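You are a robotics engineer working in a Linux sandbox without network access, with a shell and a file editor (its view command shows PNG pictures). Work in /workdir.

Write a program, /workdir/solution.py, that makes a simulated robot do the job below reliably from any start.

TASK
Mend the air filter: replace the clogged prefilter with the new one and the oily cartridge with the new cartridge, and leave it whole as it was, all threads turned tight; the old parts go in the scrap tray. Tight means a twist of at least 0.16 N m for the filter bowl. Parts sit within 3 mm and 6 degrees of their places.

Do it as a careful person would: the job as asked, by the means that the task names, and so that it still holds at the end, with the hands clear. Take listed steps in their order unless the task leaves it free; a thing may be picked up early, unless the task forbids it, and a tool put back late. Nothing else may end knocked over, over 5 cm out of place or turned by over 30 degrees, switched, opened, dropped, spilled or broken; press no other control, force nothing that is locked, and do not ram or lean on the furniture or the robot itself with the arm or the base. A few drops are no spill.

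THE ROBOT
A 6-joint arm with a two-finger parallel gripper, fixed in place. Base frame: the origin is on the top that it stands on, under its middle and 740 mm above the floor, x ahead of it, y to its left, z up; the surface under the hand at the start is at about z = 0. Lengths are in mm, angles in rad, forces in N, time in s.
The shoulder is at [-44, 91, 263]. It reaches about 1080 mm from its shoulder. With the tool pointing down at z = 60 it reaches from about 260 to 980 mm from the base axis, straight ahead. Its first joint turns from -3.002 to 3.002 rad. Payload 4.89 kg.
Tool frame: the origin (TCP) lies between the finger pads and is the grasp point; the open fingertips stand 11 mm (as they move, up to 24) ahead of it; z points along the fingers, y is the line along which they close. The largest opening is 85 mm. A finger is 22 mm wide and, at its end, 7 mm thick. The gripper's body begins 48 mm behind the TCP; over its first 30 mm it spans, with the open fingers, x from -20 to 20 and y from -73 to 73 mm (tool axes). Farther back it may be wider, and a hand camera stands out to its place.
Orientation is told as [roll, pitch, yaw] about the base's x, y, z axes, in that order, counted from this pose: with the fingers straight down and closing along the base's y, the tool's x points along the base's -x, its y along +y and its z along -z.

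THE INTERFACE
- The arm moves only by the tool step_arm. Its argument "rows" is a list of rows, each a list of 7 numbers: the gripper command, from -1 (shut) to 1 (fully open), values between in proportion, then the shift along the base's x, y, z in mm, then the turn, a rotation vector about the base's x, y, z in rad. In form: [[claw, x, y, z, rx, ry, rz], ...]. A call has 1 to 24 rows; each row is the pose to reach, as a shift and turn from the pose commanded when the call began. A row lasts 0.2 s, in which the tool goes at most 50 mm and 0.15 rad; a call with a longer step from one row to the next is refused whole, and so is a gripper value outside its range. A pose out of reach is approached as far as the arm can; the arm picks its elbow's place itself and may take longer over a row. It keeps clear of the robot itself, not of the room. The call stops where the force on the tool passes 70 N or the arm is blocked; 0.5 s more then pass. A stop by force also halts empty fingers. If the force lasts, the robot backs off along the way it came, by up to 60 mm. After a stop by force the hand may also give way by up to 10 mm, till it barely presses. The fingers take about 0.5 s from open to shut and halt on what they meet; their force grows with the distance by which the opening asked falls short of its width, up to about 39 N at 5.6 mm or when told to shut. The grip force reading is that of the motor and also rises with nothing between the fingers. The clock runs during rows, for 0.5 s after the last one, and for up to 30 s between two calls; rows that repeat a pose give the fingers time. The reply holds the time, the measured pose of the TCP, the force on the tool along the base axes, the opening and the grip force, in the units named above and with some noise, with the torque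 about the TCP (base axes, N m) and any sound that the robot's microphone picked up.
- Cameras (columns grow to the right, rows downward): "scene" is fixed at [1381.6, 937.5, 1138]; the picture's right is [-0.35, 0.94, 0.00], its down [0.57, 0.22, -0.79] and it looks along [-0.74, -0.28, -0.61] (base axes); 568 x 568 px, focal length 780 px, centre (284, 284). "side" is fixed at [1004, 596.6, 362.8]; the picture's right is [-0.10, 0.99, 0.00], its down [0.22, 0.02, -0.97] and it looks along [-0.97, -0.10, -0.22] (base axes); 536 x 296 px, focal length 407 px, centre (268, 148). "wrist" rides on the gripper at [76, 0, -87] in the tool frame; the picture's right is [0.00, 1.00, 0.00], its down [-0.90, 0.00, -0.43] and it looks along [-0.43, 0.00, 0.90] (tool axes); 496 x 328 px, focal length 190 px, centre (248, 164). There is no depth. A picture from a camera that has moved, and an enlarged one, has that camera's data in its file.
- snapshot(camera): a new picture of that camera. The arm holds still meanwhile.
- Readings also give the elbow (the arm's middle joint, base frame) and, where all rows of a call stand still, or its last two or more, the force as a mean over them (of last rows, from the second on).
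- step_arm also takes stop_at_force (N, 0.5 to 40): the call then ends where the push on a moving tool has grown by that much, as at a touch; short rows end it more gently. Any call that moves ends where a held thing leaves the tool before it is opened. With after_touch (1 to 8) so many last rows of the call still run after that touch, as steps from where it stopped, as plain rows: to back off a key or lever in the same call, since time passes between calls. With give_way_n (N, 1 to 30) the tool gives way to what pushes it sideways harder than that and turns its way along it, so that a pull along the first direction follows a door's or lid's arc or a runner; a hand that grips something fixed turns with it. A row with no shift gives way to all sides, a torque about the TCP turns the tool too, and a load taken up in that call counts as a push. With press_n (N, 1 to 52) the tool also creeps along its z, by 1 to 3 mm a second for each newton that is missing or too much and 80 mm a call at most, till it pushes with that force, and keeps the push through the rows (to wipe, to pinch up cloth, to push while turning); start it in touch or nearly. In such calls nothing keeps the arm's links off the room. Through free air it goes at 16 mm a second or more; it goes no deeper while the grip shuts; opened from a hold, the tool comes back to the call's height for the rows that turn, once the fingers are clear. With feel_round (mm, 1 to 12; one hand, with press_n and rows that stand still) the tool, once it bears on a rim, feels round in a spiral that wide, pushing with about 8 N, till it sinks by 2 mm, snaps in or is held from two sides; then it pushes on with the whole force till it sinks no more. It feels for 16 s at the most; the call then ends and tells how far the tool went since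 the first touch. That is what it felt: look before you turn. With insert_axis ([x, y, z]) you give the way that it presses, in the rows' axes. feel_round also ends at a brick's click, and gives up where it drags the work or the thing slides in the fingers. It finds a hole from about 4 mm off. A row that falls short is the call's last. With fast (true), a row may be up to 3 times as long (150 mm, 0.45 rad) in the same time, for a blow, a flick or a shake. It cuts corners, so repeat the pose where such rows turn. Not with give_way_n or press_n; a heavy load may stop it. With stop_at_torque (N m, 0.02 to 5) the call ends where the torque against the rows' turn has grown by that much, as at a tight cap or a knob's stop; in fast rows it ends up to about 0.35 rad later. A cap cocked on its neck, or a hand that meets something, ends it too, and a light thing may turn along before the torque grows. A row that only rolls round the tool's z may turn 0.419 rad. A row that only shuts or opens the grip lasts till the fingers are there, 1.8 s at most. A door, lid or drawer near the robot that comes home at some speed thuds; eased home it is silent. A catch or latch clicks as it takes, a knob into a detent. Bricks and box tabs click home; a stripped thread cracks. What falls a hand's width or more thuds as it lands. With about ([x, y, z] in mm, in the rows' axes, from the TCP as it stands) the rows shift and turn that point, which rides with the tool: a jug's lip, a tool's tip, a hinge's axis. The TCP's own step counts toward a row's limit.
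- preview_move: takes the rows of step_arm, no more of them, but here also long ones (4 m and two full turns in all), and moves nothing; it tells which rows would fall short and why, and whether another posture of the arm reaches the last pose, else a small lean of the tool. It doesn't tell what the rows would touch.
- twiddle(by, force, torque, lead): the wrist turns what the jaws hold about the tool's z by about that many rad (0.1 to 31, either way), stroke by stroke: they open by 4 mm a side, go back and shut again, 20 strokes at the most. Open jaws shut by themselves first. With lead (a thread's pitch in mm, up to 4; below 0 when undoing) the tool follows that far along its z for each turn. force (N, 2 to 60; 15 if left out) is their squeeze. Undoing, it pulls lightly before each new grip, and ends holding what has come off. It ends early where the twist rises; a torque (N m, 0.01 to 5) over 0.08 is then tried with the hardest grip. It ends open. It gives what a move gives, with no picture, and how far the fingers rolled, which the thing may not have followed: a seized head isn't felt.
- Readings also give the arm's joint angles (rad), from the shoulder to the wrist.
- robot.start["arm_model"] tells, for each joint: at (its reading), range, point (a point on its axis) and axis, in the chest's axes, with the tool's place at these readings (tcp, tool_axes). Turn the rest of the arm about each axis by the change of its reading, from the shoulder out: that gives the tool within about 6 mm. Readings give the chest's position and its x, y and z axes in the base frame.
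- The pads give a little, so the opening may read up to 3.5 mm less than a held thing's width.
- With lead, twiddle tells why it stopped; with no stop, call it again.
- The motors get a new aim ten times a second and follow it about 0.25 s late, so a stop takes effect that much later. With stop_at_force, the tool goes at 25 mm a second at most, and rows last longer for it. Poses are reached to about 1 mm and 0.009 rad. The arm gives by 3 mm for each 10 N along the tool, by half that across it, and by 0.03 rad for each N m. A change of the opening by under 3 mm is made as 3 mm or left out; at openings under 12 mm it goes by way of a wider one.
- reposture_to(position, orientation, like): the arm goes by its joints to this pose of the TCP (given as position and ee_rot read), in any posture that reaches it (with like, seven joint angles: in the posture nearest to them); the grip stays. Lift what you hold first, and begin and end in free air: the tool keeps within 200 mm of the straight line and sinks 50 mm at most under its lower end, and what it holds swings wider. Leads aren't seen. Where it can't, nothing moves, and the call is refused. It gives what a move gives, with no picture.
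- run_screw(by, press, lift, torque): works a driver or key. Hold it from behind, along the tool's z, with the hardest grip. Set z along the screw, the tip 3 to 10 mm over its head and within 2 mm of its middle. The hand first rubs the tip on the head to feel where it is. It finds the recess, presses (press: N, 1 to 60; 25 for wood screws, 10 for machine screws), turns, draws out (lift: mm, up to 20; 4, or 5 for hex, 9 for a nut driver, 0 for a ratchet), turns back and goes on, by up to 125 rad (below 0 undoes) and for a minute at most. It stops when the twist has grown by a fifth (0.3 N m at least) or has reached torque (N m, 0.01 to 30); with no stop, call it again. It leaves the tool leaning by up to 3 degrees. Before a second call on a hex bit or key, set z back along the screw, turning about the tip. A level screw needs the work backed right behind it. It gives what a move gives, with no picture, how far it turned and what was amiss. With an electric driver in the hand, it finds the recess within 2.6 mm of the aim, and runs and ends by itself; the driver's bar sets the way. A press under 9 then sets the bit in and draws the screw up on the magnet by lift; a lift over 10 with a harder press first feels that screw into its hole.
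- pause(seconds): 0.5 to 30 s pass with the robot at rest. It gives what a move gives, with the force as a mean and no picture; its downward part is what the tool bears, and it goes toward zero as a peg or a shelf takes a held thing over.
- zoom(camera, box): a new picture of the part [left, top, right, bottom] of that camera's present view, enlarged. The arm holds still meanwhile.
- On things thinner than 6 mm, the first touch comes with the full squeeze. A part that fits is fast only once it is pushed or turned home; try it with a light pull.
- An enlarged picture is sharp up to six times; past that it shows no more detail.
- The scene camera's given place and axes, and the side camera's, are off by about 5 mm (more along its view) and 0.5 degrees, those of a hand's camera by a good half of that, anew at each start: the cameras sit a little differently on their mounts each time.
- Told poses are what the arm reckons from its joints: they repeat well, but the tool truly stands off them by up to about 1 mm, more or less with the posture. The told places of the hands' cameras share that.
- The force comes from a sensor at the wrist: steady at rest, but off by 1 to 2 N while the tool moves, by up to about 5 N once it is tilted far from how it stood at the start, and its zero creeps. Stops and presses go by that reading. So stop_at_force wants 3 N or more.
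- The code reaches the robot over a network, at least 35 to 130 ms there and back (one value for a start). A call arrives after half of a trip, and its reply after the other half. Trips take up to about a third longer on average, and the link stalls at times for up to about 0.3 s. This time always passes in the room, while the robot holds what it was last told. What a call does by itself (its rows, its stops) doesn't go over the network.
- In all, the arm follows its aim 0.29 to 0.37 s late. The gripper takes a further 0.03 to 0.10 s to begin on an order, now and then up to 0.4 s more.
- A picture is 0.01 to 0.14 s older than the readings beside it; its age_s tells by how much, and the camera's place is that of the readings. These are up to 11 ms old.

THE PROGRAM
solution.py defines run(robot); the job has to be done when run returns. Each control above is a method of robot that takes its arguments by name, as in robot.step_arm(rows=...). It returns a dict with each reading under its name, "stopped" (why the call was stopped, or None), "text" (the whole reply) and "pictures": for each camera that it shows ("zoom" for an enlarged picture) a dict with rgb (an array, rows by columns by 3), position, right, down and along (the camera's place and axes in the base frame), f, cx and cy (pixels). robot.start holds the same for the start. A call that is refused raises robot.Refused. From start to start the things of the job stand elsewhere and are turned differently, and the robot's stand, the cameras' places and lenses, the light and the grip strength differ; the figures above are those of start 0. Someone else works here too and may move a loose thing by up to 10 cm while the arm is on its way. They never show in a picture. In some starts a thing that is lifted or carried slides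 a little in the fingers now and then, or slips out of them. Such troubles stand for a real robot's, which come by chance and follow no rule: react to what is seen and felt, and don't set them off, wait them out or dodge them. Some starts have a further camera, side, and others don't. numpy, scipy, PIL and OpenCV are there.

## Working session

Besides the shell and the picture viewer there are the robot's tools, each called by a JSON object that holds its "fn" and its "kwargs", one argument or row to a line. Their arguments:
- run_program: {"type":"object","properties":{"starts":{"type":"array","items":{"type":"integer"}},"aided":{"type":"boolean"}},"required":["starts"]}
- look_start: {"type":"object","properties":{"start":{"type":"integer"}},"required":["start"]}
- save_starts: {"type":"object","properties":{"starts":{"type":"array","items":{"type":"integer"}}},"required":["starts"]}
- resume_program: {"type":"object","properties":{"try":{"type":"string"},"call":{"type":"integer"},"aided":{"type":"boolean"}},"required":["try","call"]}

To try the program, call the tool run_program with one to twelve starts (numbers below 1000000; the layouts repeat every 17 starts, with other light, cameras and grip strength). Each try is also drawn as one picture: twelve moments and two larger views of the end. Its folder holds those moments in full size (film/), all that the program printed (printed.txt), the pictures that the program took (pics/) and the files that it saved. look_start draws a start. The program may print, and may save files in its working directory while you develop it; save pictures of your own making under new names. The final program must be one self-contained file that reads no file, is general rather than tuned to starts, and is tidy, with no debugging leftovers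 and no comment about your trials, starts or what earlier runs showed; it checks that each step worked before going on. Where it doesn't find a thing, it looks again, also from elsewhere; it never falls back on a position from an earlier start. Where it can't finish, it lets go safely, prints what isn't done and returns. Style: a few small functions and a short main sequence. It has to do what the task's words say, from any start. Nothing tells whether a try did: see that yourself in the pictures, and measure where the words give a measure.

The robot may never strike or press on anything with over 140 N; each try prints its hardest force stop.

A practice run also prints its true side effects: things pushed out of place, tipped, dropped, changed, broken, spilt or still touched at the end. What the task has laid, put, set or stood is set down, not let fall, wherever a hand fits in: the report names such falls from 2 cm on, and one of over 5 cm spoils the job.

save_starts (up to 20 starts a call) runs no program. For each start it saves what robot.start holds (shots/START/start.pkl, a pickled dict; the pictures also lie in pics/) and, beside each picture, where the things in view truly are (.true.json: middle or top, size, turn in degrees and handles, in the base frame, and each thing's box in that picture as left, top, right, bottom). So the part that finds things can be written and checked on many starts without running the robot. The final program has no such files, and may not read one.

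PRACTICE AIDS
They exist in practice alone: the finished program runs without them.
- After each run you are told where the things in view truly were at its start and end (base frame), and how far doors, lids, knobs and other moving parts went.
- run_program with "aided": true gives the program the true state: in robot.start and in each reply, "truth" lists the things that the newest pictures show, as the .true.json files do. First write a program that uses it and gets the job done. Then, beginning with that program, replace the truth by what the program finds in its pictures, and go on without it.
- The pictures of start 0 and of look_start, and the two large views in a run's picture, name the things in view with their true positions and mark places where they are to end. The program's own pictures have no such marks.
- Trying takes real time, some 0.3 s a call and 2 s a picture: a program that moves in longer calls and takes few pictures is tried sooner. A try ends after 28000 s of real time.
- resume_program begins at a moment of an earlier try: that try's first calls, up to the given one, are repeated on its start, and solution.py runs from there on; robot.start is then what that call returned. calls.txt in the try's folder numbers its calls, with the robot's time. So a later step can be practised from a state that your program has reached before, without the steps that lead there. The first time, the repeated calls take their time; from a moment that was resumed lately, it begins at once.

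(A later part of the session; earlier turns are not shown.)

{"fn": "run_program", "kwargs": {
  "starts": [55,56,57,58,59,60,61,62,63,64,65,66],
  "aided": false
}}

```text
start 55: the program ran to its end; ended at 830 s after 484 calls; force stops 0; side effects: none; picture: runs/028_start55/film.png
truly, at the start (base frame, mm): new prefilter middle [64.0, 355.0, 23.0], turned 68.0 degrees; new cartridge middle [-74.0, 477.0, 23.0], turned 148.0 degrees; baffle middle [173.0, 475.0, 107.0], turned 45.0 degrees; filter bowl middle [173.0, 475.0, 104.0], turned 45.0 degrees; baffle middle [233.0, 534.0, 107.0], turned 45.0 degrees; filter bowl middle [233.0, 534.0, 104.0], turned 45.0 degrees; clogged prefilter middle [173.0, 475.0, 82.0], turned 45.0 degrees; oily cartridge middle [233.0, 534.0, 82.0], turned 45.0 degrees; f scrap top [277.0, 734.0, 10.0], turned 45.0 degrees; filter head middle [203.0, 504.0, 57.0], turned 45.0 degrees; air filter board middle [171.0, 536.0, 3.0], turned 45.0 degrees; air filter leaflet middle [-1.0, 751.0, 133.0], turned 45.0 degrees; scrap tray middle [277.0, 734.0, 20.0], turned 45.0 degrees
truly, at the end (base frame, mm): new prefilter middle [173.0, 475.0, 82.0], turned 45.0 degrees; new cartridge middle [233.0, 535.0, 82.0], turned -100.0 degrees; baffle middle [173.0, 475.0, 107.0], turned 45.0 degrees; filter bowl middle [173.0, 475.0, 104.0], turned -51.0 degrees; baffle middle [233.0, 535.0, 107.0], turned 32.0 degrees; filter bowl middle [233.0, 535.0, 104.0], turned 134.0 degrees; clogged prefilter middle [262.0, 715.0, 27.0], turned 46.0 degrees; oily cartridge middle [293.0, 745.0, 27.0], turned -135.0 degrees; f scrap top [277.0, 735.0, 10.0], turned 45.0 degrees; filter head middle [203.0, 505.0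, 57.0], turned 45.0 degrees; air filter board middle [171.0, 537.0, 3.0], turned 45.0 degrees; scrap tray middle [277.0, 735.0, 20.0], turned 45.0 degrees; air filter leaflet middle [-1.0, 751.0, 133.0], turned 45.0 degrees

start 56: the program ran to its end; ended at 910 s after 492 calls; force stops 0; side effects: none; picture: runs/028_start56/film.png
truly, at the start (base frame, mm): new prefilter middle [127.0, 392.0, 23.0], turned 67.0 degrees; new cartridge middle [-2.0, 525.0, 23.0], turned -34.0 degrees; baffle middle [173.0, 474.0, 107.0], turned 45.0 degrees; filter bowl middle [173.0, 474.0, 104.0], turned 45.0 degrees; baffle middle [233.0, 534.0, 107.0], turned 45.0 degrees; filter bowl middle [233.0, 534.0, 104.0], turned 45.0 degrees; clogged prefilter middle [173.0, 474.0, 82.0], turned 45.0 degrees; oily cartridge middle [233.0, 534.0, 82.0], turned 45.0 degrees; f scrap top [277.0, 734.0, 10.0], turned 45.0 degrees; filter head middle [203.0, 504.0, 57.0], turned 45.0 degrees; air filter board middle [171.0, 536.0, 3.0], turned 45.0 degrees; air filter leaflet middle [-18.0, 719.0, 133.0], turned 45.0 degrees; scrap tray middle [277.0, 734.0, 20.0], turned 45.0 degrees
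truly, at the end (base frame, mm): new prefilter middle [174.0, 473.0, 82.0], turned 56.0 degrees; new cartridge middle [234.0, 532.0, 82.0], turned 64.0 degrees; baffle middle [174.0, 473.0, 107.0], turned 45.0 degrees; filter bowl middle [174.0, 473.0, 104.0], turned -53.0 degrees; baffle middle [234.0, 532.0, 107.0], turned 58.0 degrees; filter bowl middle [234.0, 532.0, 104.0], turned 126.0 degrees; clogged prefilter middle [260.0, 711.0, 27.0], turned 45.0 degrees; oily cartridge middle [291.0, 743.0, 27.0], turned -135.0 degrees; f scrap top [278.0, 733.0, 10.0], turned 45.0 degrees; filter head middle [204.0, 503.0, 57.0], turned 45.0 degrees; air filter board middle [172.0, 535.0, 3.0], turned 45.0 degrees; scrap tray middle [278.0, 733.0, 20.0], turned 45.0 degrees; air filter leaflet middle [-18.0, 719.0, 133.0], turned 45.0 degrees

start 57: the program ran to its end; ended at 909 s after 509 calls; force stops 0; side effects: none; picture: runs/028_start57/film.png
truly, at the start (base frame, mm): new prefilter middle [165.0, -322.0, 23.0], turned 88.0 degrees; new cartridge middle [354.0, -367.0, 23.0], turned 159.0 degrees; baffle middle [213.0, -458.0, 107.0], turned -90.0 degrees; filter bowl middle [213.0, -458.0, 104.0], turned -90.0 degrees; baffle middle [213.0, -542.0, 107.0], turned -90.0 degrees; filter bowl middle [213.0, -542.0, 104.0], turned -90.0 degrees; clogged prefilter middle [213.0, -458.0, 82.0], turned -90.0 degrees; oily cartridge middle [213.0, -542.0, 82.0], turned -90.0 degrees; f scrap top [323.0, -715.0, 10.0], turned -90.0 degrees; filter head middle [213.0, -500.0, 57.0], turned -90.0 degrees; air filter board middle [258.0, -500.0, 3.0], turned -90.0 degrees; air filter leaflet middle [524.0, -495.0, 133.0], turned -89.0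 degrees; scrap tray middle [323.0, -715.0, 20.0], turned -90.0 degrees
truly, at the end (base frame, mm): new prefilter middle [213.0, -460.0, 82.0], turned 88.0 degrees; new cartridge middle [213.0, -543.0, 82.0], turned -52.0 degrees; baffle middle [213.0, -459.0, 107.0], turned -95.0 degrees; filter bowl middle [213.0, -459.0, 104.0], turned 35.0 degrees; baffle middle [213.0, -543.0, 107.0], turned -87.0 degrees; filter bowl middle [213.0, -543.0, 104.0], turned 3.0 degrees; clogged prefilter middle [320.0, -732.0, 27.0], turned -90.0 degrees; oily cartridge middle [319.0, -689.0, 27.0], turned 99.0 degrees; f scrap top [323.0, -716.0, 10.0], turned -90.0 degrees; filter head middle [213.0, -501.0, 57.0], turned -90.0 degrees; air filter board middle [258.0, -501.0, 3.0], turned -90.0 degrees; scrap tray middle [323.0, -716.0, 20.0], turned -90.0 degrees; air filter leaflet middle [524.0, -495.0, 133.0], turned -89.0 degrees
Trying again: the new cartridge is not where it was.

start 58: the program ran to its end; ended at 823 s after 476 calls; force stops 0; side effects: none; picture: runs/028_start58/film.png
truly, at the start (base frame, mm): new prefilter middle [571.0, -240.0, 23.0], turned 30.0 degrees; new cartridge middle [391.0, -399.0, 23.0], turned -151.0 degrees; baffle middle [392.0, -263.0, 107.0], turned 180.0 degrees; filter bowl middle [392.0, -263.0, 104.0], turned 180.0 degrees; baffle middle [308.0, -263.0, 107.0], turned 180.0 degrees; filter bowl middle [308.0, -263.0, 104.0], turned 180.0 degrees; clogged prefilter middle [392.0, -263.0, 82.0], turned 180.0 degrees; oily cartridge middle [308.0, -263.0, 82.0], turned 180.0 degrees; f scrap top [135.0, -373.0, 10.0], turned 180.0 degrees; filter head middle [350.0, -263.0, 57.0], turned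 180.0 degrees; air filter leaflet middle [340.0, -573.0, 133.0], turned 179.0 degrees; air filter board middle [350.0, -308.0, 3.0], turned 180.0 degrees; scrap tray middle [135.0, -373.0, 20.0], turned 180.0 degrees
truly, at the end (base frame, mm): new prefilter middle [391.0, -265.0, 82.0], turned -115.0 degrees; new cartridge middle [307.0, -264.0, 82.0], turned -96.0 degrees; baffle middle [391.0, -265.0, 107.0], turned 179.0 degrees; filter bowl middle [391.0, -265.0, 104.0], turned -25.0 degrees; baffle middle [307.0, -264.0, 107.0], turned 179.0 degrees; filter bowl middle [307.0, -264.0, 104.0], turned 169.0 degrees; clogged prefilter middle [161.0, -370.0, 27.0], turned -180.0 degrees; oily cartridge middle [116.0, -371.0, 27.0], turned 0.0 degrees; f scrap top [135.0, -374.0, 10.0], turned 180.0 degrees; filter head middle [349.0, -264.0, 57.0], turned 179.0 degrees; air filter board middle [350.0, -309.0, 3.0], turned 180.0 degrees; scrap tray middle [135.0, -374.0, 20.0], turned 180.0 degrees; air filter leaflet middle [340.0, -573.0, 133.0], turned 179.0 degrees

start 59: the program ran to its end; ended at 769 s after 488 calls; force stops 0; side effects: none; picture: runs/028_start59/film.png
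truly, at the start (base frame, mm): new prefilter middle [52.0, 423.0, 23.0], turned -140.0 degrees; new cartridge middle [148.0, 585.0, 23.0], turned -172.0 degrees; baffle middle [173.0, 475.0, 107.0], turned 45.0 degrees; filter bowl middle [173.0, 475.0, 104.0], turned 45.0 degrees; baffle middle [233.0, 534.0, 107.0], turned 45.0 degrees; filter bowl middle [233.0, 534.0, 104.0], turned 45.0 degrees; clogged prefilter middle [173.0, 475.0, 82.0], turned 45.0 degrees; oily cartridge middle [233.0, 534.0, 82.0], turned 45.0 degrees; f scrap top [277.0, 734.0, 10.0], turned 45.0 degrees; filter head middle [203.0, 504.0, 57.0], turned 45.0 degrees; air filter board middle [171.0, 536.0, 3.0], turned 45.0 degrees; scrap tray middle [277.0, 734.0, 20.0], turned 45.0 degrees
truly, at the end (base frame, mm): new prefilter middle [52.0, 423.0, 23.0], turned -140.0 degrees; new cartridge middle [148.0, 585.0, 23.0], turned -172.0 degrees; baffle middle [173.0, 475.0, 107.0], turned 45.0 degrees; filter bowl middle [173.0, 475.0, 109.0], turned -58.0 degrees; baffle middle [233.0, 534.0, 107.0], turned 45.0 degrees; filter bowl middle [233.0, 534.0, 104.0], turned 45.0 degrees; clogged prefilter middle [173.0, 475.0, 82.0], turned 45.0 degrees; oily cartridge middle [233.0, 534.0, 82.0], turned 45.0 degrees; f scrap top [277.0, 734.0, 10.0], turned 45.0 degrees; filter head middle [203.0, 505.0, 57.0], turned 45.0 degrees; air filter board middle [171.0, 536.0, 3.0], turned 45.0 degrees; air filter leaflet middle [-49.0, 695.0, 133.0], turned 42.0 degrees; scrap tray middle [277.0, 734.0, 20.0], turned 45.0 degrees
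Trying again: the bowl slipped out of the fingers.
Trying again: the bowl was not found.
Trying again: the bowl was not found.
Trying again: the bowl was not found.
Trying again: the bowl was not found.
Stopped, because the bowl was not found. Not done: replace the prefilter, replace the cartridge.

start 60: the program ran to its end; ended at 863 s after 506 calls; force stops 0; side effects: none; picture: runs/028_start60/film.png
truly, at the start (base frame, mm): new prefilter middle [432.0, -309.0, 23.0], turned 4.0 degrees; new cartridge middle [404.0, -403.0, 23.0], turned 149.0 degrees; baffle middle [263.0, -508.0, 107.0], turned -90.0 degrees; filter bowl middle [263.0, -508.0, 104.0], turned -90.0 degrees; baffle middle [263.0, -592.0, 107.0], turned -90.0 degrees; filter bowl middle [263.0, -592.0, 104.0], turned -90.0 degrees; clogged prefilter middle [263.0, -508.0, 82.0], turned -90.0 degrees; oily cartridge middle [263.0, -592.0, 82.0], turned -90.0 degrees; f scrap top [373.0, -765.0, 10.0], turned -90.0 degrees; air filter leaflet middle [581.0, -557.0, 133.0], turned -91.0 degrees; pad box middle [223.0, -45.0, 14.0], turned -2.0 degrees
truly, at the end (base frame, mm): new prefilter middle [264.0, -509.0, 82.0], turned -75.0 degrees; new cartridge middle [263.0, -592.0, 82.0], turned -59.0 degrees; baffle middle [264.0, -508.0, 107.0], turned -100.0 degrees; filter bowl middle [264.0, -508.0, 104.0], turned -178.0 degrees; baffle middle [263.0, -592.0, 107.0], turned -90.0 degrees; filter bowl middle [263.0, -592.0, 104.0], turned 3.0 degrees; clogged prefilter middle [371.0, -780.0, 27.0], turned -90.0 degrees; oily cartridge middle [370.0, -737.0, 27.0], turned 94.0 degrees; f scrap top [373.0, -765.0, 10.0], turned -90.0 degrees; filter head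 middle [263.0, -550.0, 57.0], turned -90.0 degrees; air filter board middle [308.0, -550.0, 3.0], turned -90.0 degrees; scrap tray middle [373.0, -765.0, 20.0], turned -90.0 degrees; air filter leaflet middle [581.0, -557.0, 133.0], turned -91.0 degrees
Trying again: the baffle slipped out of the fingers.

start 61: the program ran to its end; ended at 856 s after 483 calls; force stops 0; side effects: none; picture: runs/028_start61/film.png
truly, at the start (base frame, mm): new prefilter middle [576.0, -376.0, 23.0], turned 3.0 degrees; new cartridge middle [500.0, -336.0, 23.0], turned -144.0 degrees; baffle middle [392.0, -213.0, 107.0], turned 180.0 degrees; filter bowl middle [392.0, -213.0, 104.0], turned 180.0 degrees; baffle middle [308.0, -213.0, 107.0], turned 180.0 degrees; filter bowl middle [308.0, -213.0, 104.0], turned 180.0 degrees; clogged prefilter middle [392.0, -213.0, 82.0], turned 180.0 degrees; oily cartridge middle [308.0, -213.0, 82.0], turned 180.0 degrees; f scrap top [135.0, -323.0, 10.0], turned 180.0 degrees; filter head middle [350.0, -213.0, 57.0], turned 180.0 degrees; air filter board middle [350.0, -258.0, 3.0], turned 180.0 degrees; air filter leaflet middle [322.0, -523.0, 133.0], turned 177.0 degrees; scrap tray middle [135.0, -323.0, 20.0], turned 180.0 degrees
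truly, at the end (base frame, mm): new prefilter middle [393.0, -215.0, 82.0], turned -111.0 degrees; new cartridge middle [309.0, -215.0, 82.0], turned -87.0 degrees; baffle middle [393.0, -215.0, 107.0], turned -180.0 degrees; filter bowl middle [393.0, -215.0, 104.0], turned -29.0 degrees; baffle middle [309.0, -215.0, 107.0], turned 180.0 degrees; filter bowl middle [309.0, -215.0, 104.0], turned 167.0 degrees; clogged prefilter middle [162.0, -321.0, 27.0], turned -180.0 degrees; oily cartridge middle [119.0, -322.0, 27.0], turned 0.0 degrees; f scrap top [135.0, -324.0, 10.0], turned 180.0 degrees; filter head middle [351.0, -215.0, 57.0], turned 180.0 degrees; air filter board middle [351.0, -259.0, 3.0], turned 180.0 degrees; scrap tray middle [135.0, -324.0, 20.0], turned 180.0 degrees; air filter leaflet middle [322.0, -523.0, 133.0], turned 177.0 degrees

start 62: the program ran to its end; ended at 862 s after 486 calls; force stops 0; side effects: none; picture: runs/028_start62/film.png
truly, at the start (base frame, mm): new prefilter middle [432.0, -294.0, 23.0], turned 161.0 degrees; new cartridge middle [430.0, -422.0, 23.0], turned -174.0 degrees; baffle middle [263.0, -508.0, 107.0], turned -90.0 degrees; filter bowl middle [263.0, -508.0, 104.0], turned -90.0 degrees; baffle middle [263.0, -592.0, 107.0], turned -90.0 degrees; filter bowl middle [263.0, -592.0, 104.0], turned -90.0 degrees; clogged prefilter middle [263.0, -508.0, 82.0], turned -90.0 degrees; oily cartridge middle [263.0, -592.0, 82.0], turned -90.0 degrees; f scrap top [373.0, -765.0, 10.0], turned -90.0 degrees; filter head middle [263.0, -550.0, 57.0], turned -90.0 degrees; air filter board middle [308.0, -550.0, 3.0], turned -90.0 degrees
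truly, at the end (base frame, mm): new prefilter middle [265.0, -509.0, 82.0], turned 81.0 degrees; new cartridge middle [265.0, -593.0, 82.0], turned -71.0 degrees; baffle middle [265.0, -509.0, 107.0], turned -90.0 degrees; filter bowl middle [265.0, -509.0, 104.0], turned -176.0 degrees; baffle middle [265.0, -593.0, 107.0], turned -89.0 degrees; filter bowl middle [265.0, -593.0, 104.0], turned 3.0 degrees; clogged prefilter middle [370.0, -783.0, 27.0], turned -82.0 degrees; oily cartridge middle [369.0, -739.0, 27.0], turned 101.0 degrees; f scrap top [374.0, -766.0, 10.0], turned -90.0 degrees; filter head middle [265.0, -551.0, 57.0], turned -90.0 degrees; air filter board middle [308.0, -551.0, 3.0], turned -90.0 degrees; scrap tray middle [374.0, -766.0, 20.0], turned -90.0 degrees; air filter leaflet middle [574.0, -552.0, 133.0], turned -93.0 degrees

start 63: the program ran to its end; ended at 871 s after 490 calls; force stops 0; side effects: none; picture: runs/028_start63/film.png
truly, at the start (base frame, mm): new prefilter middle [98.0, 365.0, 23.0], turned -78.0 degrees; new cartridge middle [33.0, 548.0, 23.0], turned -153.0 degrees; baffle middle [173.0, 475.0, 107.0], turned 45.0 degrees; filter bowl middle [173.0, 475.0, 104.0], turned 45.0 degrees; baffle middle [233.0, 534.0, 107.0], turned 45.0 degrees; filter bowl middle [233.0, 534.0, 104.0], turned 45.0 degrees; clogged prefilter middle [173.0, 475.0, 82.0], turned 45.0 degrees; oily cartridge middle [233.0, 534.0, 82.0], turned 45.0 degrees; f scrap top [277.0, 734.0, 10.0], turned 45.0 degrees; filter head middle [203.0, 504.0, 57.0], turned 45.0 degrees; air filter board middle [171.0, 536.0, 3.0], turned 45.0 degrees
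truly, at the end (base frame, mm): new prefilter middle [172.0, 473.0, 82.0], turned -101.0 degrees; new cartridge middle [233.0, 532.0, 82.0], turned -7.0 degrees; baffle middle [173.0, 473.0, 107.0], turned 45.0 degrees; filter bowl middle [173.0, 473.0, 104.0], turned -48.0 degrees; baffle middle [232.0, 532.0, 107.0], turned 39.0 degrees; filter bowl middle [232.0, 532.0, 104.0], turned 75.0 degrees; clogged prefilter middle [258.0, 713.0, 27.0], turned 45.0 degrees; oily cartridge middle [289.0, 745.0, 27.0], turned -147.0 degrees; f scrap top [277.0, 734.0, 10.0], turned 45.0 degrees; filter head middle [203.0, 503.0, 57.0], turned 45.0 degrees; air filter board middle [171.0, 536.0, 3.0], turned 45.0 degrees; scrap tray middle [277.0, 734.0, 20.0], turned 45.0 degrees; air filter leaflet middle [19.0, 756.0, 133.0], turned 44.0 degrees

start 64: the program ran to its end; ended at 265 s after 178 calls; force stops 0; side effects: none; picture: runs/028_start64/film.png
truly, at the start (base frame, mm): new prefilter middle [646.0, -272.0, 23.0], turned -40.0 degrees; new cartridge middle [352.0, -354.0, 23.0], turned 69.0 degrees; baffle middle [392.0, -213.0, 107.0], turned 180.0 degrees; filter bowl middle [392.0, -213.0, 104.0], turned 180.0 degrees; baffle middle [308.0, -213.0, 107.0], turned 180.0 degrees; filter bowl middle [308.0, -213.0, 104.0], turned 180.0 degrees; clogged prefilter middle [392.0, -213.0, 82.0], turned -180.0 degrees; oily cartridge middle [308.0, -213.0, 82.0], turned -180.0 degrees; f scrap top [135.0, -323.0, 10.0], turned 180.0 degrees; air filter leaflet middle [321.0, -525.0, 133.0], turned 178.0 degrees; scrap tray middle [135.0, -323.0, 20.0], turned 180.0 degrees
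truly, at the end (base frame, mm): new prefilter middle [646.0, -272.0, 23.0], turned -40.0 degrees; new cartridge middle [352.0, -354.0, 23.0], turned 69.0 degrees; baffle middle [409.0, -218.0, 107.0], turned 178.0 degrees; filter bowl middle [555.0, -207.0, 54.0], turned -67.0 degrees; baffle middle [326.0, -215.0, 107.0], turned 178.0 degrees; filter bowl middle [326.0, -215.0, 104.0], turned 178.0 degrees; clogged prefilter middle [409.0, -218.0, 82.0], turned 178.0 degrees; oily cartridge middle [326.0, -215.0, 82.0], turned 178.0 degrees; filter head middle [367.0, -217.0, 57.0], turned 178.0 degrees; air filter board middle [350.0, -258.0, 3.0], turned 180.0 degrees; air filter leaflet middle [321.0, -525.0, 133.0], turned 178.0 degrees; scrap tray middle [135.0, -323.0, 20.0], turned 180.0 degrees
Trying again: the baffle does not come off.
Trying again: the baffle does not come off.
Trying again: the baffle does not come off.
Trying again: the baffle does not come off.
Trying again: the baffle does not come off.
Stopped, because the baffle does not come off. Not done: replace the prefilter, replace the cartridge.

start 65: the program ran to its end; ended at 824 s after 486 calls; force stops 0; side effects: none; picture: runs/028_start65/film.png
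truly, at the start (base frame, mm): new prefilter middle [106.0, 399.0, 23.0], turned -131.0 degrees; new cartridge middle [122.0, 558.0, 23.0], turned -144.0 degrees; baffle middle [173.0, 474.0, 107.0], turned 45.0 degrees; filter bowl middle [173.0, 474.0, 104.0], turned 45.0 degrees; baffle middle [233.0, 534.0, 107.0], turned 45.0 degrees; filter bowl middle [233.0, 534.0, 104.0], turned 45.0 degrees; clogged prefilter middle [173.0, 474.0, 82.0], turned 45.0 degrees; oily cartridge middle [233.0, 534.0, 82.0], turned 45.0 degrees; f scrap top [277.0, 734.0, 10.0], turned 45.0 degrees; air filter leaflet middle [7.0, 753.0, 133.0], turned 45.0 degrees; air filter board middle [171.0, 536.0, 3.0], turned 45.0 degrees; filter head middle [203.0, 504.0, 57.0], turned 45.0 degrees; scrap tray middle [277.0, 734.0, 20.0], turned 45.0 degrees
truly, at the end (base frame, mm): new prefilter middle [171.0, 475.0, 82.0], turned -131.0 degrees; new cartridge middle [230.0, 534.0, 82.0], turned 114.0 degrees; baffle middle [171.0, 475.0, 107.0], turned 46.0 degrees; filter bowl middle [171.0, 475.0, 104.0], turned -50.0 degrees; baffle middle [231.0, 535.0, 107.0], turned 67.0 degrees; filter bowl middle [231.0, 535.0, 104.0], turned 130.0 degrees; clogged prefilter middle [259.0, 713.0, 27.0], turned 45.0 degrees; oily cartridge middle [290.0, 744.0, 27.0], turned -135.0 degrees; f scrap top [277.0, 734.0, 10.0], turned 45.0 degrees; filter head middle [201.0, 505.0, 57.0], turned 45.0 degrees; air filter board middle [171.0, 536.0, 3.0], turned 45.0 degrees; scrap tray middle [277.0, 734.0, 20.0], turned 45.0 degrees; air filter leaflet middle [7.0, 753.0, 133.0], turned 45.0 degrees

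start 66: the program ran to its end; ended at 827 s after 486 calls; force stops 0; side effects: none; picture: runs/028_start66/film.png
truly, at the start (base frame, mm): new prefilter middle [33.0, 375.0, 23.0], turned 151.0 degrees; new cartridge middle [47.0, 530.0, 23.0], turned 107.0 degrees; baffle middle [173.0, 475.0, 107.0], turned 45.0 degrees; filter bowl middle [173.0, 475.0, 104.0], turned 45.0 degrees; baffle middle [233.0, 534.0, 107.0], turned 45.0 degrees; filter bowl middle [233.0, 534.0, 104.0], turned 45.0 degrees; clogged prefilter middle [173.0, 475.0, 82.0], turned 45.0 degrees; oily cartridge middle [233.0, 534.0, 82.0], turned 45.0 degrees; f scrap top [277.0, 734.0, 10.0], turned 45.0 degrees; filter head middle [203.0, 504.0, 57.0], turned 45.0 degrees; air filter board middle [171.0, 536.0, 3.0], turned 45.0 degrees; air filter leaflet middle [52.0, 793.0, 133.0], turned 42.0 degrees
truly, at the end (base frame, mm): new prefilter middle [174.0, 474.0, 82.0], turned 115.0 degrees; new cartridge middle [233.0, 534.0, 82.0], turned -72.0 degrees; baffle middle [174.0, 475.0, 107.0], turned 46.0 degrees; filter bowl middle [174.0, 475.0, 104.0], turned -52.0 degrees; baffle middle [233.0, 534.0, 107.0], turned 45.0 degrees; filter bowl middle [233.0, 534.0, 104.0], turned 135.0 degrees; clogged prefilter middle [260.0, 714.0, 27.0], turned 45.0 degrees; oily cartridge middle [290.0, 744.0, 27.0], turned -135.0 degrees; f scrap top [277.0, 734.0, 10.0], turned 45.0 degrees; filter head middle [204.0, 504.0, 57.0], turned 45.0 degrees; air filter board middle [171.0, 536.0, 3.0], turned 45.0 degrees; scrap tray middle [277.0, 734.0, 20.0], turned 45.0 degrees; air filter leaflet middle [52.0, 793.0, 133.0], turned 42.0 degrees
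```

View /workdir/runs/028_start64/film.png

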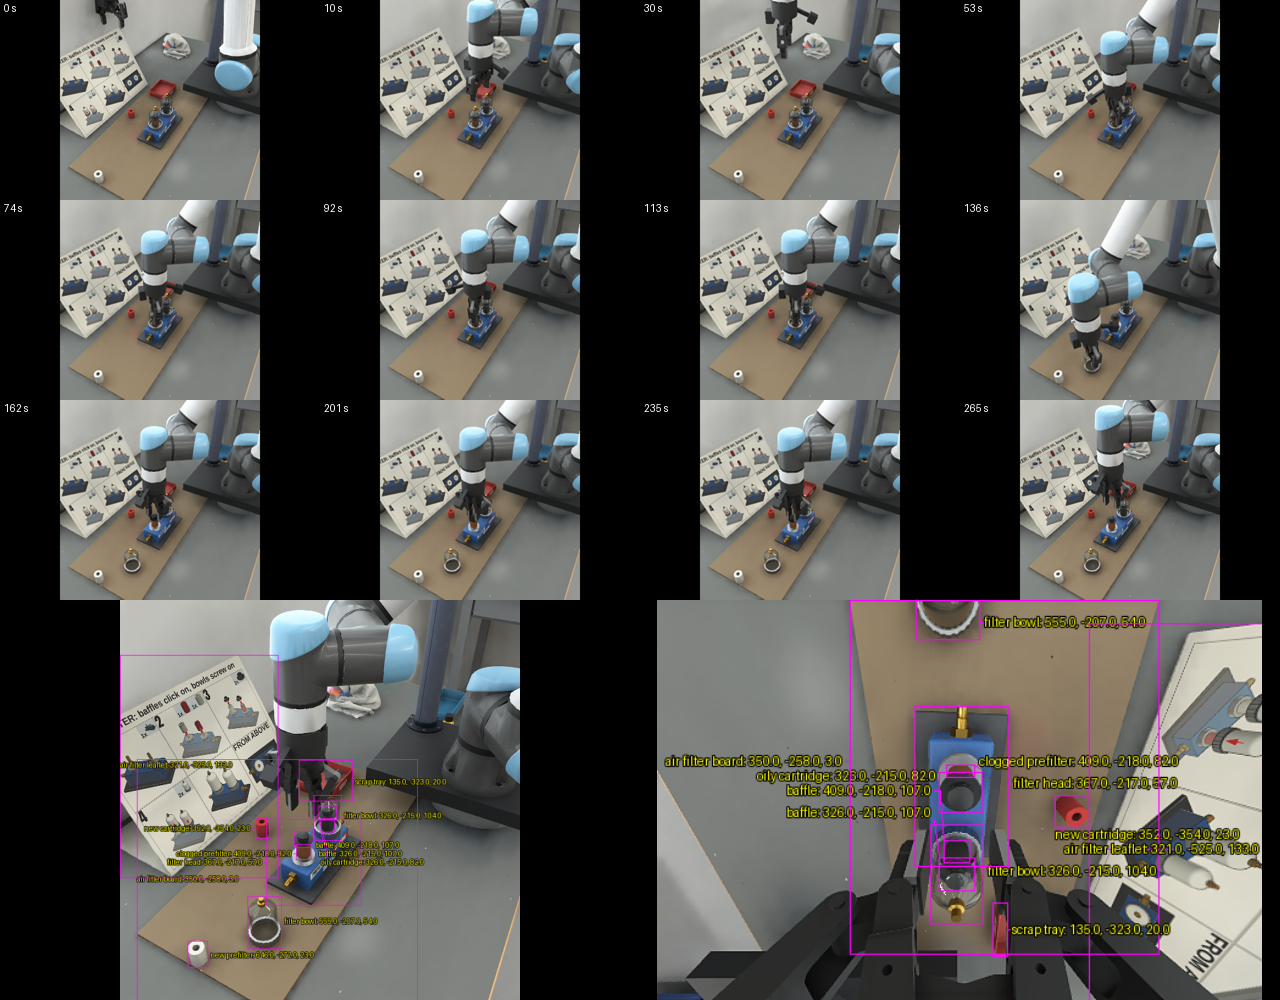

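```bash
cd /workdir; ls runs/028_start64 runs/028_start59; ls runs/028_start59/pics | tail -30; sed -n 95,135p runs/028_start64/calls.txt | cut -c1-260
```

```text
runs/028_start59:
calls.txt
film
film.png
pics
printed.txt
solution.py

runs/028_start64:
calls.txt
film
film.png
pics
printed.txt
solution.py
520_zoom.json
520_zoom.png
521_zoom.json
521_zoom.png
522_zoom.json
522_zoom.png
523_zoom.json
523_zoom.png
527_wrist.json
527_wrist.png
528_zoom.json
528_zoom.png
529_zoom.json
529_zoom.png
530_zoom.json
530_zoom.png
531_zoom.json
531_zoom.png
532_zoom.json
532_zoom.png
533_zoom.json
533_zoom.png
534_zoom.json
534_zoom.png
535_zoom.json
535_zoom.png
537_zoom.json
537_zoom.png
538_zoom.json
538_zoom.png
95 151.8 s step_arm
96 153.0 s step_arm
97 154.3 s step_arm
98 155.5 s step_arm
99 156.7 s step_arm
100 157.9 s step_arm
101 160.0 s step_arm
102 161.8 s step_arm
103 163.9 s step_arm
104 165.1 s step_arm
105 166.5 s step_arm
106 166.5 s zoom
107 168.2 s step_arm
108 169.8 s step_arm
109 170.9 s step_arm
110 172.1 s step_arm
111 173.3 s step_arm
112 174.6 s step_arm
113 175.8 s step_arm
114 177.0 s step_arm
115 178.2 s step_arm
116 180.3 s step_arm
117 182.1 s step_arm
118 184.2 s step_arm
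119 185.2 s step_arm
120 186.6 s step_arm
121 186.7 s zoom
122 188.3 s step_arm
123 190.0 s step_arm
124 191.2 s step_arm
125 192.4 s step_arm
126 193.7 s step_arm
127 194.9 s step_arm
128 196.1 s step_arm
129 197.3 s step_arm
130 198.6 s step_arm
131 200.6 s step_arm
132 202.5 s step_arm
133 204.5 s step_arm
134 205.5 s step_arm
135 206.9 s step_arm
```

```bash
cd /workdir && cp dev.py solution.py; grep -h "pull_off" runs/027_start3[578]/out.txt | cut -c1-200 | head -60
```

```text
94 M put_aside>pick_up>take_from_post>pull_off>close_on 1  t 153.9 [173.7, 474.9, 127.3] [-0.002, 0.0, 0.782] F [2.2, -1.5, 0.4] T 0.01 w 20.6 j 0.278   
95 M put_aside>pick_up>take_from_post>pull_off 3  t 155.2 [173.8, 474.9, 127.3] [-0.002, 0.0, 0.782] F [1.0, 0.4, -3.1] T 0.01 w 20.6 j 0.276   
96 M put_aside>pick_up>take_from_post>pull_off 3  t 156.5 [173.8, 474.9, 127.4] [0.0, 0.0, 0.782] F [1.2, 0.9, -9.4] T 0.02 w 20.6 j 0.276   
97 M put_aside>pick_up>take_from_post>pull_off 3  t 157.8 [174.0, 475.3, 133.3] [0.0, -0.002, 0.782] F [0.3, 0.3, -0.8] T 0.01 w 20.6 j 0.276  pop 
112 M scrap>fetch>pick_up>take_from_post>pull_off>close_on 1  t 181.7 [173.7, 474.7, 98.4] [-0.002, 0.0, 0.782] F [0.6, 0.0, 0.6] T 0.01 w 25.9 j 0.276   
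113 M scrap>fetch>pick_up>take_from_post>pull_off 3  t 183.0 [173.7, 474.6, 100.1] [-0.002, 0.0, 0.782] F [0.3, 0.0, -0.1] T 0.02 w 25.9 j 0.276   
114 M scrap>fetch>pick_up>take_from_post>pull_off 3  t 184.3 [173.6, 474.8, 102.1] [-0.002, 0.0, 0.782] F [0.1, 0.3, -0.4] T 0.02 w 25.9 j 0.276   
115 M scrap>fetch>pick_up>take_from_post>pull_off 3  t 185.6 [173.5, 474.6, 104.1] [-0.002, 0.0, 0.782] F [0.6, 0.0, -0.4] T 0.0 w 25.9 j 0.276   
319 M put_aside>pick_up>take_from_post>pull_off>close_on 1  t 559.5 [233.0, 535.2, 127.0] [0.0, 0.002, -2.361] F [0.6, 0.4, 0.1] T 0.01 w 20.6 j -2.904   
320 M put_aside>pick_up>take_from_post>pull_off 3  t 560.8 [233.0, 535.2, 127.0] [0.0, 0.002, -2.361] F [0.8, 0.6, -6.0] T 0.01 w 20.6 j -2.904   
321 M put_aside>pick_up>take_from_post>pull_off 3  t 562.1 [233.2, 535.6, 130.9] [0.0, 0.004, -2.361] F [0.4, -0.8, -0.1] T 0.0 w 20.6 j -2.904  pop 
322 M put_aside>pick_up>take_from_post>pull_off 3  t 563.4 [233.1, 535.4, 133.5] [0.0, 0.002, -2.361] F [0.8, 0.2, -0.5] T 0.01 w 20.6 j -2.904   
339 M scrap>fetch>pick_up>take_from_post>pull_off>close_on 1  t 595.2 [232.9, 535.4, 97.7] [-0.002, 0.003, -2.361] F [1.2, 0.5, 0.3] T 0.02 w 25.9 j -2.906   
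340 M scrap>fetch>pick_up>take_from_post>pull_off 3  t 596.5 [232.9, 535.1, 99.9] [-0.002, 0.003, -2.361] F [0.8, 0.5, -0.3] T 0.02 w 25.9 j -2.906   
341 M scrap>fetch>pick_up>take_from_post>pull_off 3  t 597.8 [233.0, 535.0, 101.9] [-0.002, 0.003, -2.361] F [0.5, 0.2, -0.2] T 0.0 w 25.9 j -2.906   
342 M scrap>fetch>pick_up>take_from_post>pull_off 3  t 599.1 [232.9, 535.1, 104.0] [-0.002, 0.003, -2.361] F [0.7, 0.1, -0.3] T -0.02 w 25.9 j -2.906   
97 M put_aside>pick_up>take_from_post>pull_off>close_on 1  t 158.2 [173.6, 474.5, 127.1] [0.002, 0.002, 0.783] F [-1.9, 1.5, 1.0] T 0.0 w 20.7 j 0.274   
98 M put_aside>pick_up>take_from_post>pull_off 3  t 159.5 [173.6, 474.5, 127.2] [0.0, 0.002, 0.783] F [-0.2, 0.9, -5.5] T 0.01 w 20.7 j 0.274   
99 M put_aside>pick_up>take_from_post>pull_off 3  t 160.8 [173.6, 474.5, 127.2] [0.0, 0.002, 0.783] F [0.0, 1.1, -12.0] T 0.01 w 20.7 j 0.274   
100 M put_aside>pick_up>take_from_post>pull_off 3  t 162.0 [173.9, 474.4, 133.3] [0.0, 0.002, 0.783] F [-0.4, 0.2, 0.1] T -0.01 w 20.7 j 0.274  pop 
115 M scrap>fetch>pick_up>take_from_post>pull_off>close_on 1  t 185.6 [172.9, 473.2, 98.3] [0.002, 0.002, 0.792] F [-0.2, -0.4, 0.3] T 0.01 w 26.0 j 0.264   
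116 M scrap>fetch>pick_up>take_from_post>pull_off 3  t 186.9 [173.0, 474.1, 100.1] [0.002, 0.004, 0.792] F [-0.7, -0.9, -0.2] T 0.0 w 26.0 j 0.265   
117 M scrap>fetch>pick_up>take_from_post>pull_off 3  t 188.2 [173.2, 474.1, 102.1] [0.002, 0.002, 0.792] F [-0.5, -0.5, -0.1] T 0.01 w 26.0 j 0.265   
118 M scrap>fetch>pick_up>take_from_post>pull_off 3  t 189.4 [173.0, 474.0, 104.0] [0.002, 0.002, 0.792] F [-0.1, -0.3, -0.5] T 0.01 w 26.0 j 0.265   
327 M put_aside>pick_up>take_from_post>pull_off>close_on 1  t 562.4 [232.5, 533.5, 127.1] [0.003, 0.0, -2.353] F [-1.0, 0.6, 1.4] T 0.0 w 20.7 j -2.913   
328 M put_aside>pick_up>take_from_post>pull_off 3  t 563.6 [232.5, 533.5, 127.1] [0.003, 0.0, -2.353] F [-0.1, 0.7, -4.9] T 0.01 w 20.7 j -2.913   
329 M put_aside>pick_up>take_from_post>pull_off 3  t 564.9 [232.5, 533.4, 127.2] [0.003, 0.0, -2.353] F [0.0, 1.0, -11.3] T 0.01 w 20.7 j -2.913   
330 M put_aside>pick_up>take_from_post>pull_off 3  t 566.2 [232.5, 533.0, 133.1] [0.005, 0.0, -2.353] F [-0.7, 0.6, 0.6] T -0.01 w 20.7 j -2.913  pop 
347 M scrap>fetch>pick_up>take_from_post>pull_off>close_on 1  t 596.7 [233.0, 533.2, 97.9] [0.0, 0.002, -2.355] F [0.0, -0.2, 0.8] T 0.01 w 26.0 j -2.913   
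348 M scrap>fetch>pick_up>take_from_post>pull_off 3  t 598.0 [233.0, 533.4, 99.8] [0.0, 0.002, -2.355] F [-0.7, 0.2, 0.4] T -0.01 w 26.0 j -2.913   
349 M scrap>fetch>pick_up>take_from_post>pull_off 3  t 599.3 [233.1, 533.2, 101.5] [0.0, 0.002, -2.355] F [-0.3, -0.1, 0.0] T 0.01 w 26.0 j -2.913   
350 M scrap>fetch>pick_up>take_from_post>pull_off 3  t 600.6 [233.1, 533.1, 103.4] [0.0, 0.002, -2.355] F [-0.2, 0.2, 0.4] T 0.0 w 26.0 j -2.913   
100 M put_aside>pick_up>take_from_post>pull_off>close_on 1  t 158.9 [174.3, 475.0, 127.3] [0.005, 0.002, 0.78] F [-1.3, 1.4, 0.6] T -0.02 w 20.8 j 0.274   
101 M put_aside>pick_up>take_from_post>pull_off 3  t 160.2 [174.3, 475.0, 127.4] [0.003, 0.002, 0.78] F [0.2, 1.8, -5.5] T -0.01 w 20.8 j 0.274   
102 M put_aside>pick_up>take_from_post>pull_off 3  t 161.5 [174.3, 475.0, 127.4] [0.003, 0.0, 0.78] F [1.0, 1.6, -12.6] T -0.02 w 20.8 j 0.274   
103 M put_aside>pick_up>take_from_post>pull_off 3  t 163.0 [174.4, 475.0, 133.4] [0.003, 0.0, 0.78] F [0.7, 0.3, -0.4] T -0.01 w 20.8 j 0.274  pop 
118 M scrap>fetch>pick_up>take_from_post>pull_off>close_on 1  t 186.8 [174.1, 474.3, 98.6] [-0.002, -0.005, 0.787] F [0.4, 0.5, 0.7] T 0.0 w 26.0 j 0.271   
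119 M scrap>fetch>pick_up>take_from_post>pull_off 3  t 188.1 [173.8, 474.1, 99.9] [-0.002, -0.004, 0.787] F [1.1, 0.3, -0.1] T -0.02 w 26.0 j 0.271   
120 M scrap>fetch>pick_up>take_from_post>pull_off 3  t 189.4 [174.0, 474.1, 102.1] [-0.002, -0.005, 0.787] F [0.0, 0.6, -0.2] T -0.02 w 26.0 j 0.271   
121 M scrap>fetch>pick_up>take_from_post>pull_off 3  t 190.7 [174.0, 474.2, 104.3] [-0.002, -0.004, 0.787] F [0.2, 0.5, -0.5] T -0.02 w 26.0 j 0.271   
327 M put_aside>pick_up>take_from_post>pull_off>close_on 1  t 561.1 [233.9, 533.8, 127.1] [-0.003, 0.007, -2.356] F [-0.8, 2.4, 1.5] T -0.02 w 20.8 j -2.913   
328 M put_aside>pick_up>take_from_post>pull_off 3  t 562.4 [233.9, 533.9, 127.2] [-0.002, 0.007, -2.356] F [0.7, 1.6, -5.2] T -0.02 w 20.8 j -2.913   
329 M put_aside>pick_up>take_from_post>pull_off 3  t 563.7 [233.8, 533.8, 127.2] [-0.002, 0.007, -2.356] F [1.2, 1.3, -11.5] T -0.02 w 20.8 j -2.913   
330 M put_aside>pick_up>take_from_post>pull_off 3  t 565.9 [233.9, 533.4, 132.8] [-0.003, 0.007, -2.356] F [0.1, 2.3, 0.4] T -0.02 w 20.8 j -2.915  pop 
347 M scrap>fetch>pick_up>take_from_post>pull_off>close_on 1  t 598.4 [234.5, 533.8, 98.0] [0.0, 0.002, -2.36] F [0.4, 1.1, 0.3] T -0.01 w 26.0 j -2.909   
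348 M scrap>fetch>pick_up>take_from_post>pull_off 3  t 599.7 [234.3, 534.0, 100.1] [0.0, 0.002, -2.36] F [0.0, 0.7, 0.0] T -0.01 w 26.0 j -2.909   
349 M scrap>fetch>pick_up>take_from_post>pull_off 3  t 601.0 [234.1, 533.7, 102.1] [0.0, 0.002, -2.36] F [0.4, 1.3, -0.2] T -0.03 w 26.0 j -2.909   
350 M scrap>fetch>pick_up>take_from_post>pull_off 3  t 602.3 [234.3, 533.9, 104.0] [0.0, 0.002, -2.36] F [0.3, 0.7, -0.7] T -0.04 w 26.0 j -2.909   
```

{"fn": "run_program", "kwargs": {
  "starts": [64,59],
  "aided": true
}}

```text
start 64: the program ran to its end; ended at 860 s after 512 calls; force stops 0; side effects: none; picture: runs/029_start64/film.png
truly, at the start (base frame, mm): new prefilter middle [646.0, -272.0, 23.0], turned -40.0 degrees; new cartridge middle [352.0, -354.0, 23.0], turned 69.0 degrees; baffle middle [392.0, -213.0, 107.0], turned 180.0 degrees; filter bowl middle [392.0, -213.0, 104.0], turned 180.0 degrees; baffle middle [308.0, -213.0, 107.0], turned 180.0 degrees; filter bowl middle [308.0, -213.0, 104.0], turned 180.0 degrees; clogged prefilter middle [392.0, -213.0, 82.0], turned -180.0 degrees; oily cartridge middle [308.0, -213.0, 82.0], turned -180.0 degrees; f scrap top [135.0, -323.0, 10.0], turned 180.0 degrees; air filter leaflet middle [321.0, -525.0, 133.0], turned 178.0 degrees; scrap tray middle [135.0, -323.0, 20.0], turned 180.0 degrees
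truly, at the end (base frame, mm): new prefilter middle [393.0, -214.0, 82.0], turned 128.0 degrees; new cartridge middle [308.0, -213.0, 82.0], turned 136.0 degrees; baffle middle [393.0, -213.0, 107.0], turned -180.0 degrees; filter bowl middle [393.0, -213.0, 104.0], turned -29.0 degrees; baffle middle [309.0, -213.0, 107.0], turned 60.0 degrees; filter bowl middle [309.0, -213.0, 104.0], turned 165.0 degrees; clogged prefilter middle [162.0, -322.0, 27.0], turned -180.0 degrees; oily cartridge middle [119.0, -321.0, 27.0], turned 0.0 degrees; f scrap top [135.0, -324.0, 10.0], turned 180.0 degrees; filter head middle [351.0, -213.0, 57.0], turned 180.0 degrees; air filter board middle [350.0, -259.0, 3.0], turned 180.0 degrees; scrap tray middle [135.0, -324.0, 20.0], turned 180.0 degrees; air filter leaflet middle [321.0, -525.0, 133.0], turned 178.0 degrees
381 Trying again: the baffle is not where it was.
calls 512 t 860.0

start 59: the program ran to its end; ended at 832 s after 500 calls; force stops 0; side effects: none; picture: runs/029_start59/film.png
truly, at the start (base frame, mm): new prefilter middle [52.0, 423.0, 23.0], turned -140.0 degrees; new cartridge middle [148.0, 585.0, 23.0], turned -172.0 degrees; baffle middle [173.0, 475.0, 107.0], turned 45.0 degrees; filter bowl middle [173.0, 475.0, 104.0], turned 45.0 degrees; baffle middle [233.0, 534.0, 107.0], turned 45.0 degrees; filter bowl middle [233.0, 534.0, 104.0], turned 45.0 degrees; clogged prefilter middle [173.0, 475.0, 82.0], turned 45.0 degrees; oily cartridge middle [233.0, 534.0, 82.0], turned 45.0 degrees; f scrap top [277.0, 734.0, 10.0], turned 45.0 degrees; filter head middle [203.0, 504.0, 57.0], turned 45.0 degrees; air filter board middle [171.0, 536.0, 3.0], turned 45.0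 degrees; scrap tray middle [277.0, 734.0, 20.0], turned 45.0 degrees
truly, at the end (base frame, mm): new prefilter middle [52.0, 423.0, 23.0], turned -140.0 degrees; new cartridge middle [148.0, 585.0, 23.0], turned -172.0 degrees; baffle middle [173.0, 475.0, 107.0], turned 45.0 degrees; filter bowl middle [173.0, 475.0, 109.0], turned -63.0 degrees; baffle middle [233.0, 534.0, 107.0], turned 45.0 degrees; filter bowl middle [233.0, 534.0, 104.0], turned 45.0 degrees; clogged prefilter middle [173.0, 475.0, 82.0], turned 45.0 degrees; oily cartridge middle [233.0, 534.0, 82.0], turned 45.0 degrees; f scrap top [277.0, 734.0, 10.0], turned 45.0 degrees; filter head middle [203.0, 504.0, 57.0], turned 45.0 degrees; air filter board middle [171.0, 536.0, 3.0], turned 45.0 degrees; air filter leaflet middle [-49.0, 695.0, 133.0], turned 42.0 degrees; scrap tray middle [277.0, 734.0, 20.0], turned 45.0 degrees
79 Trying again: the bowl slipped out of the fingers.
162 Trying again: the bowl was not found.
247 Trying again: the bowl was not found.
328 Trying again: the bowl was not found.
413 Trying again: the bowl was not found.
500 Stopped, because the bowl was not found. Not done: replace the prefilter, replace the cartridge.
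calls 500 t 831.3
```

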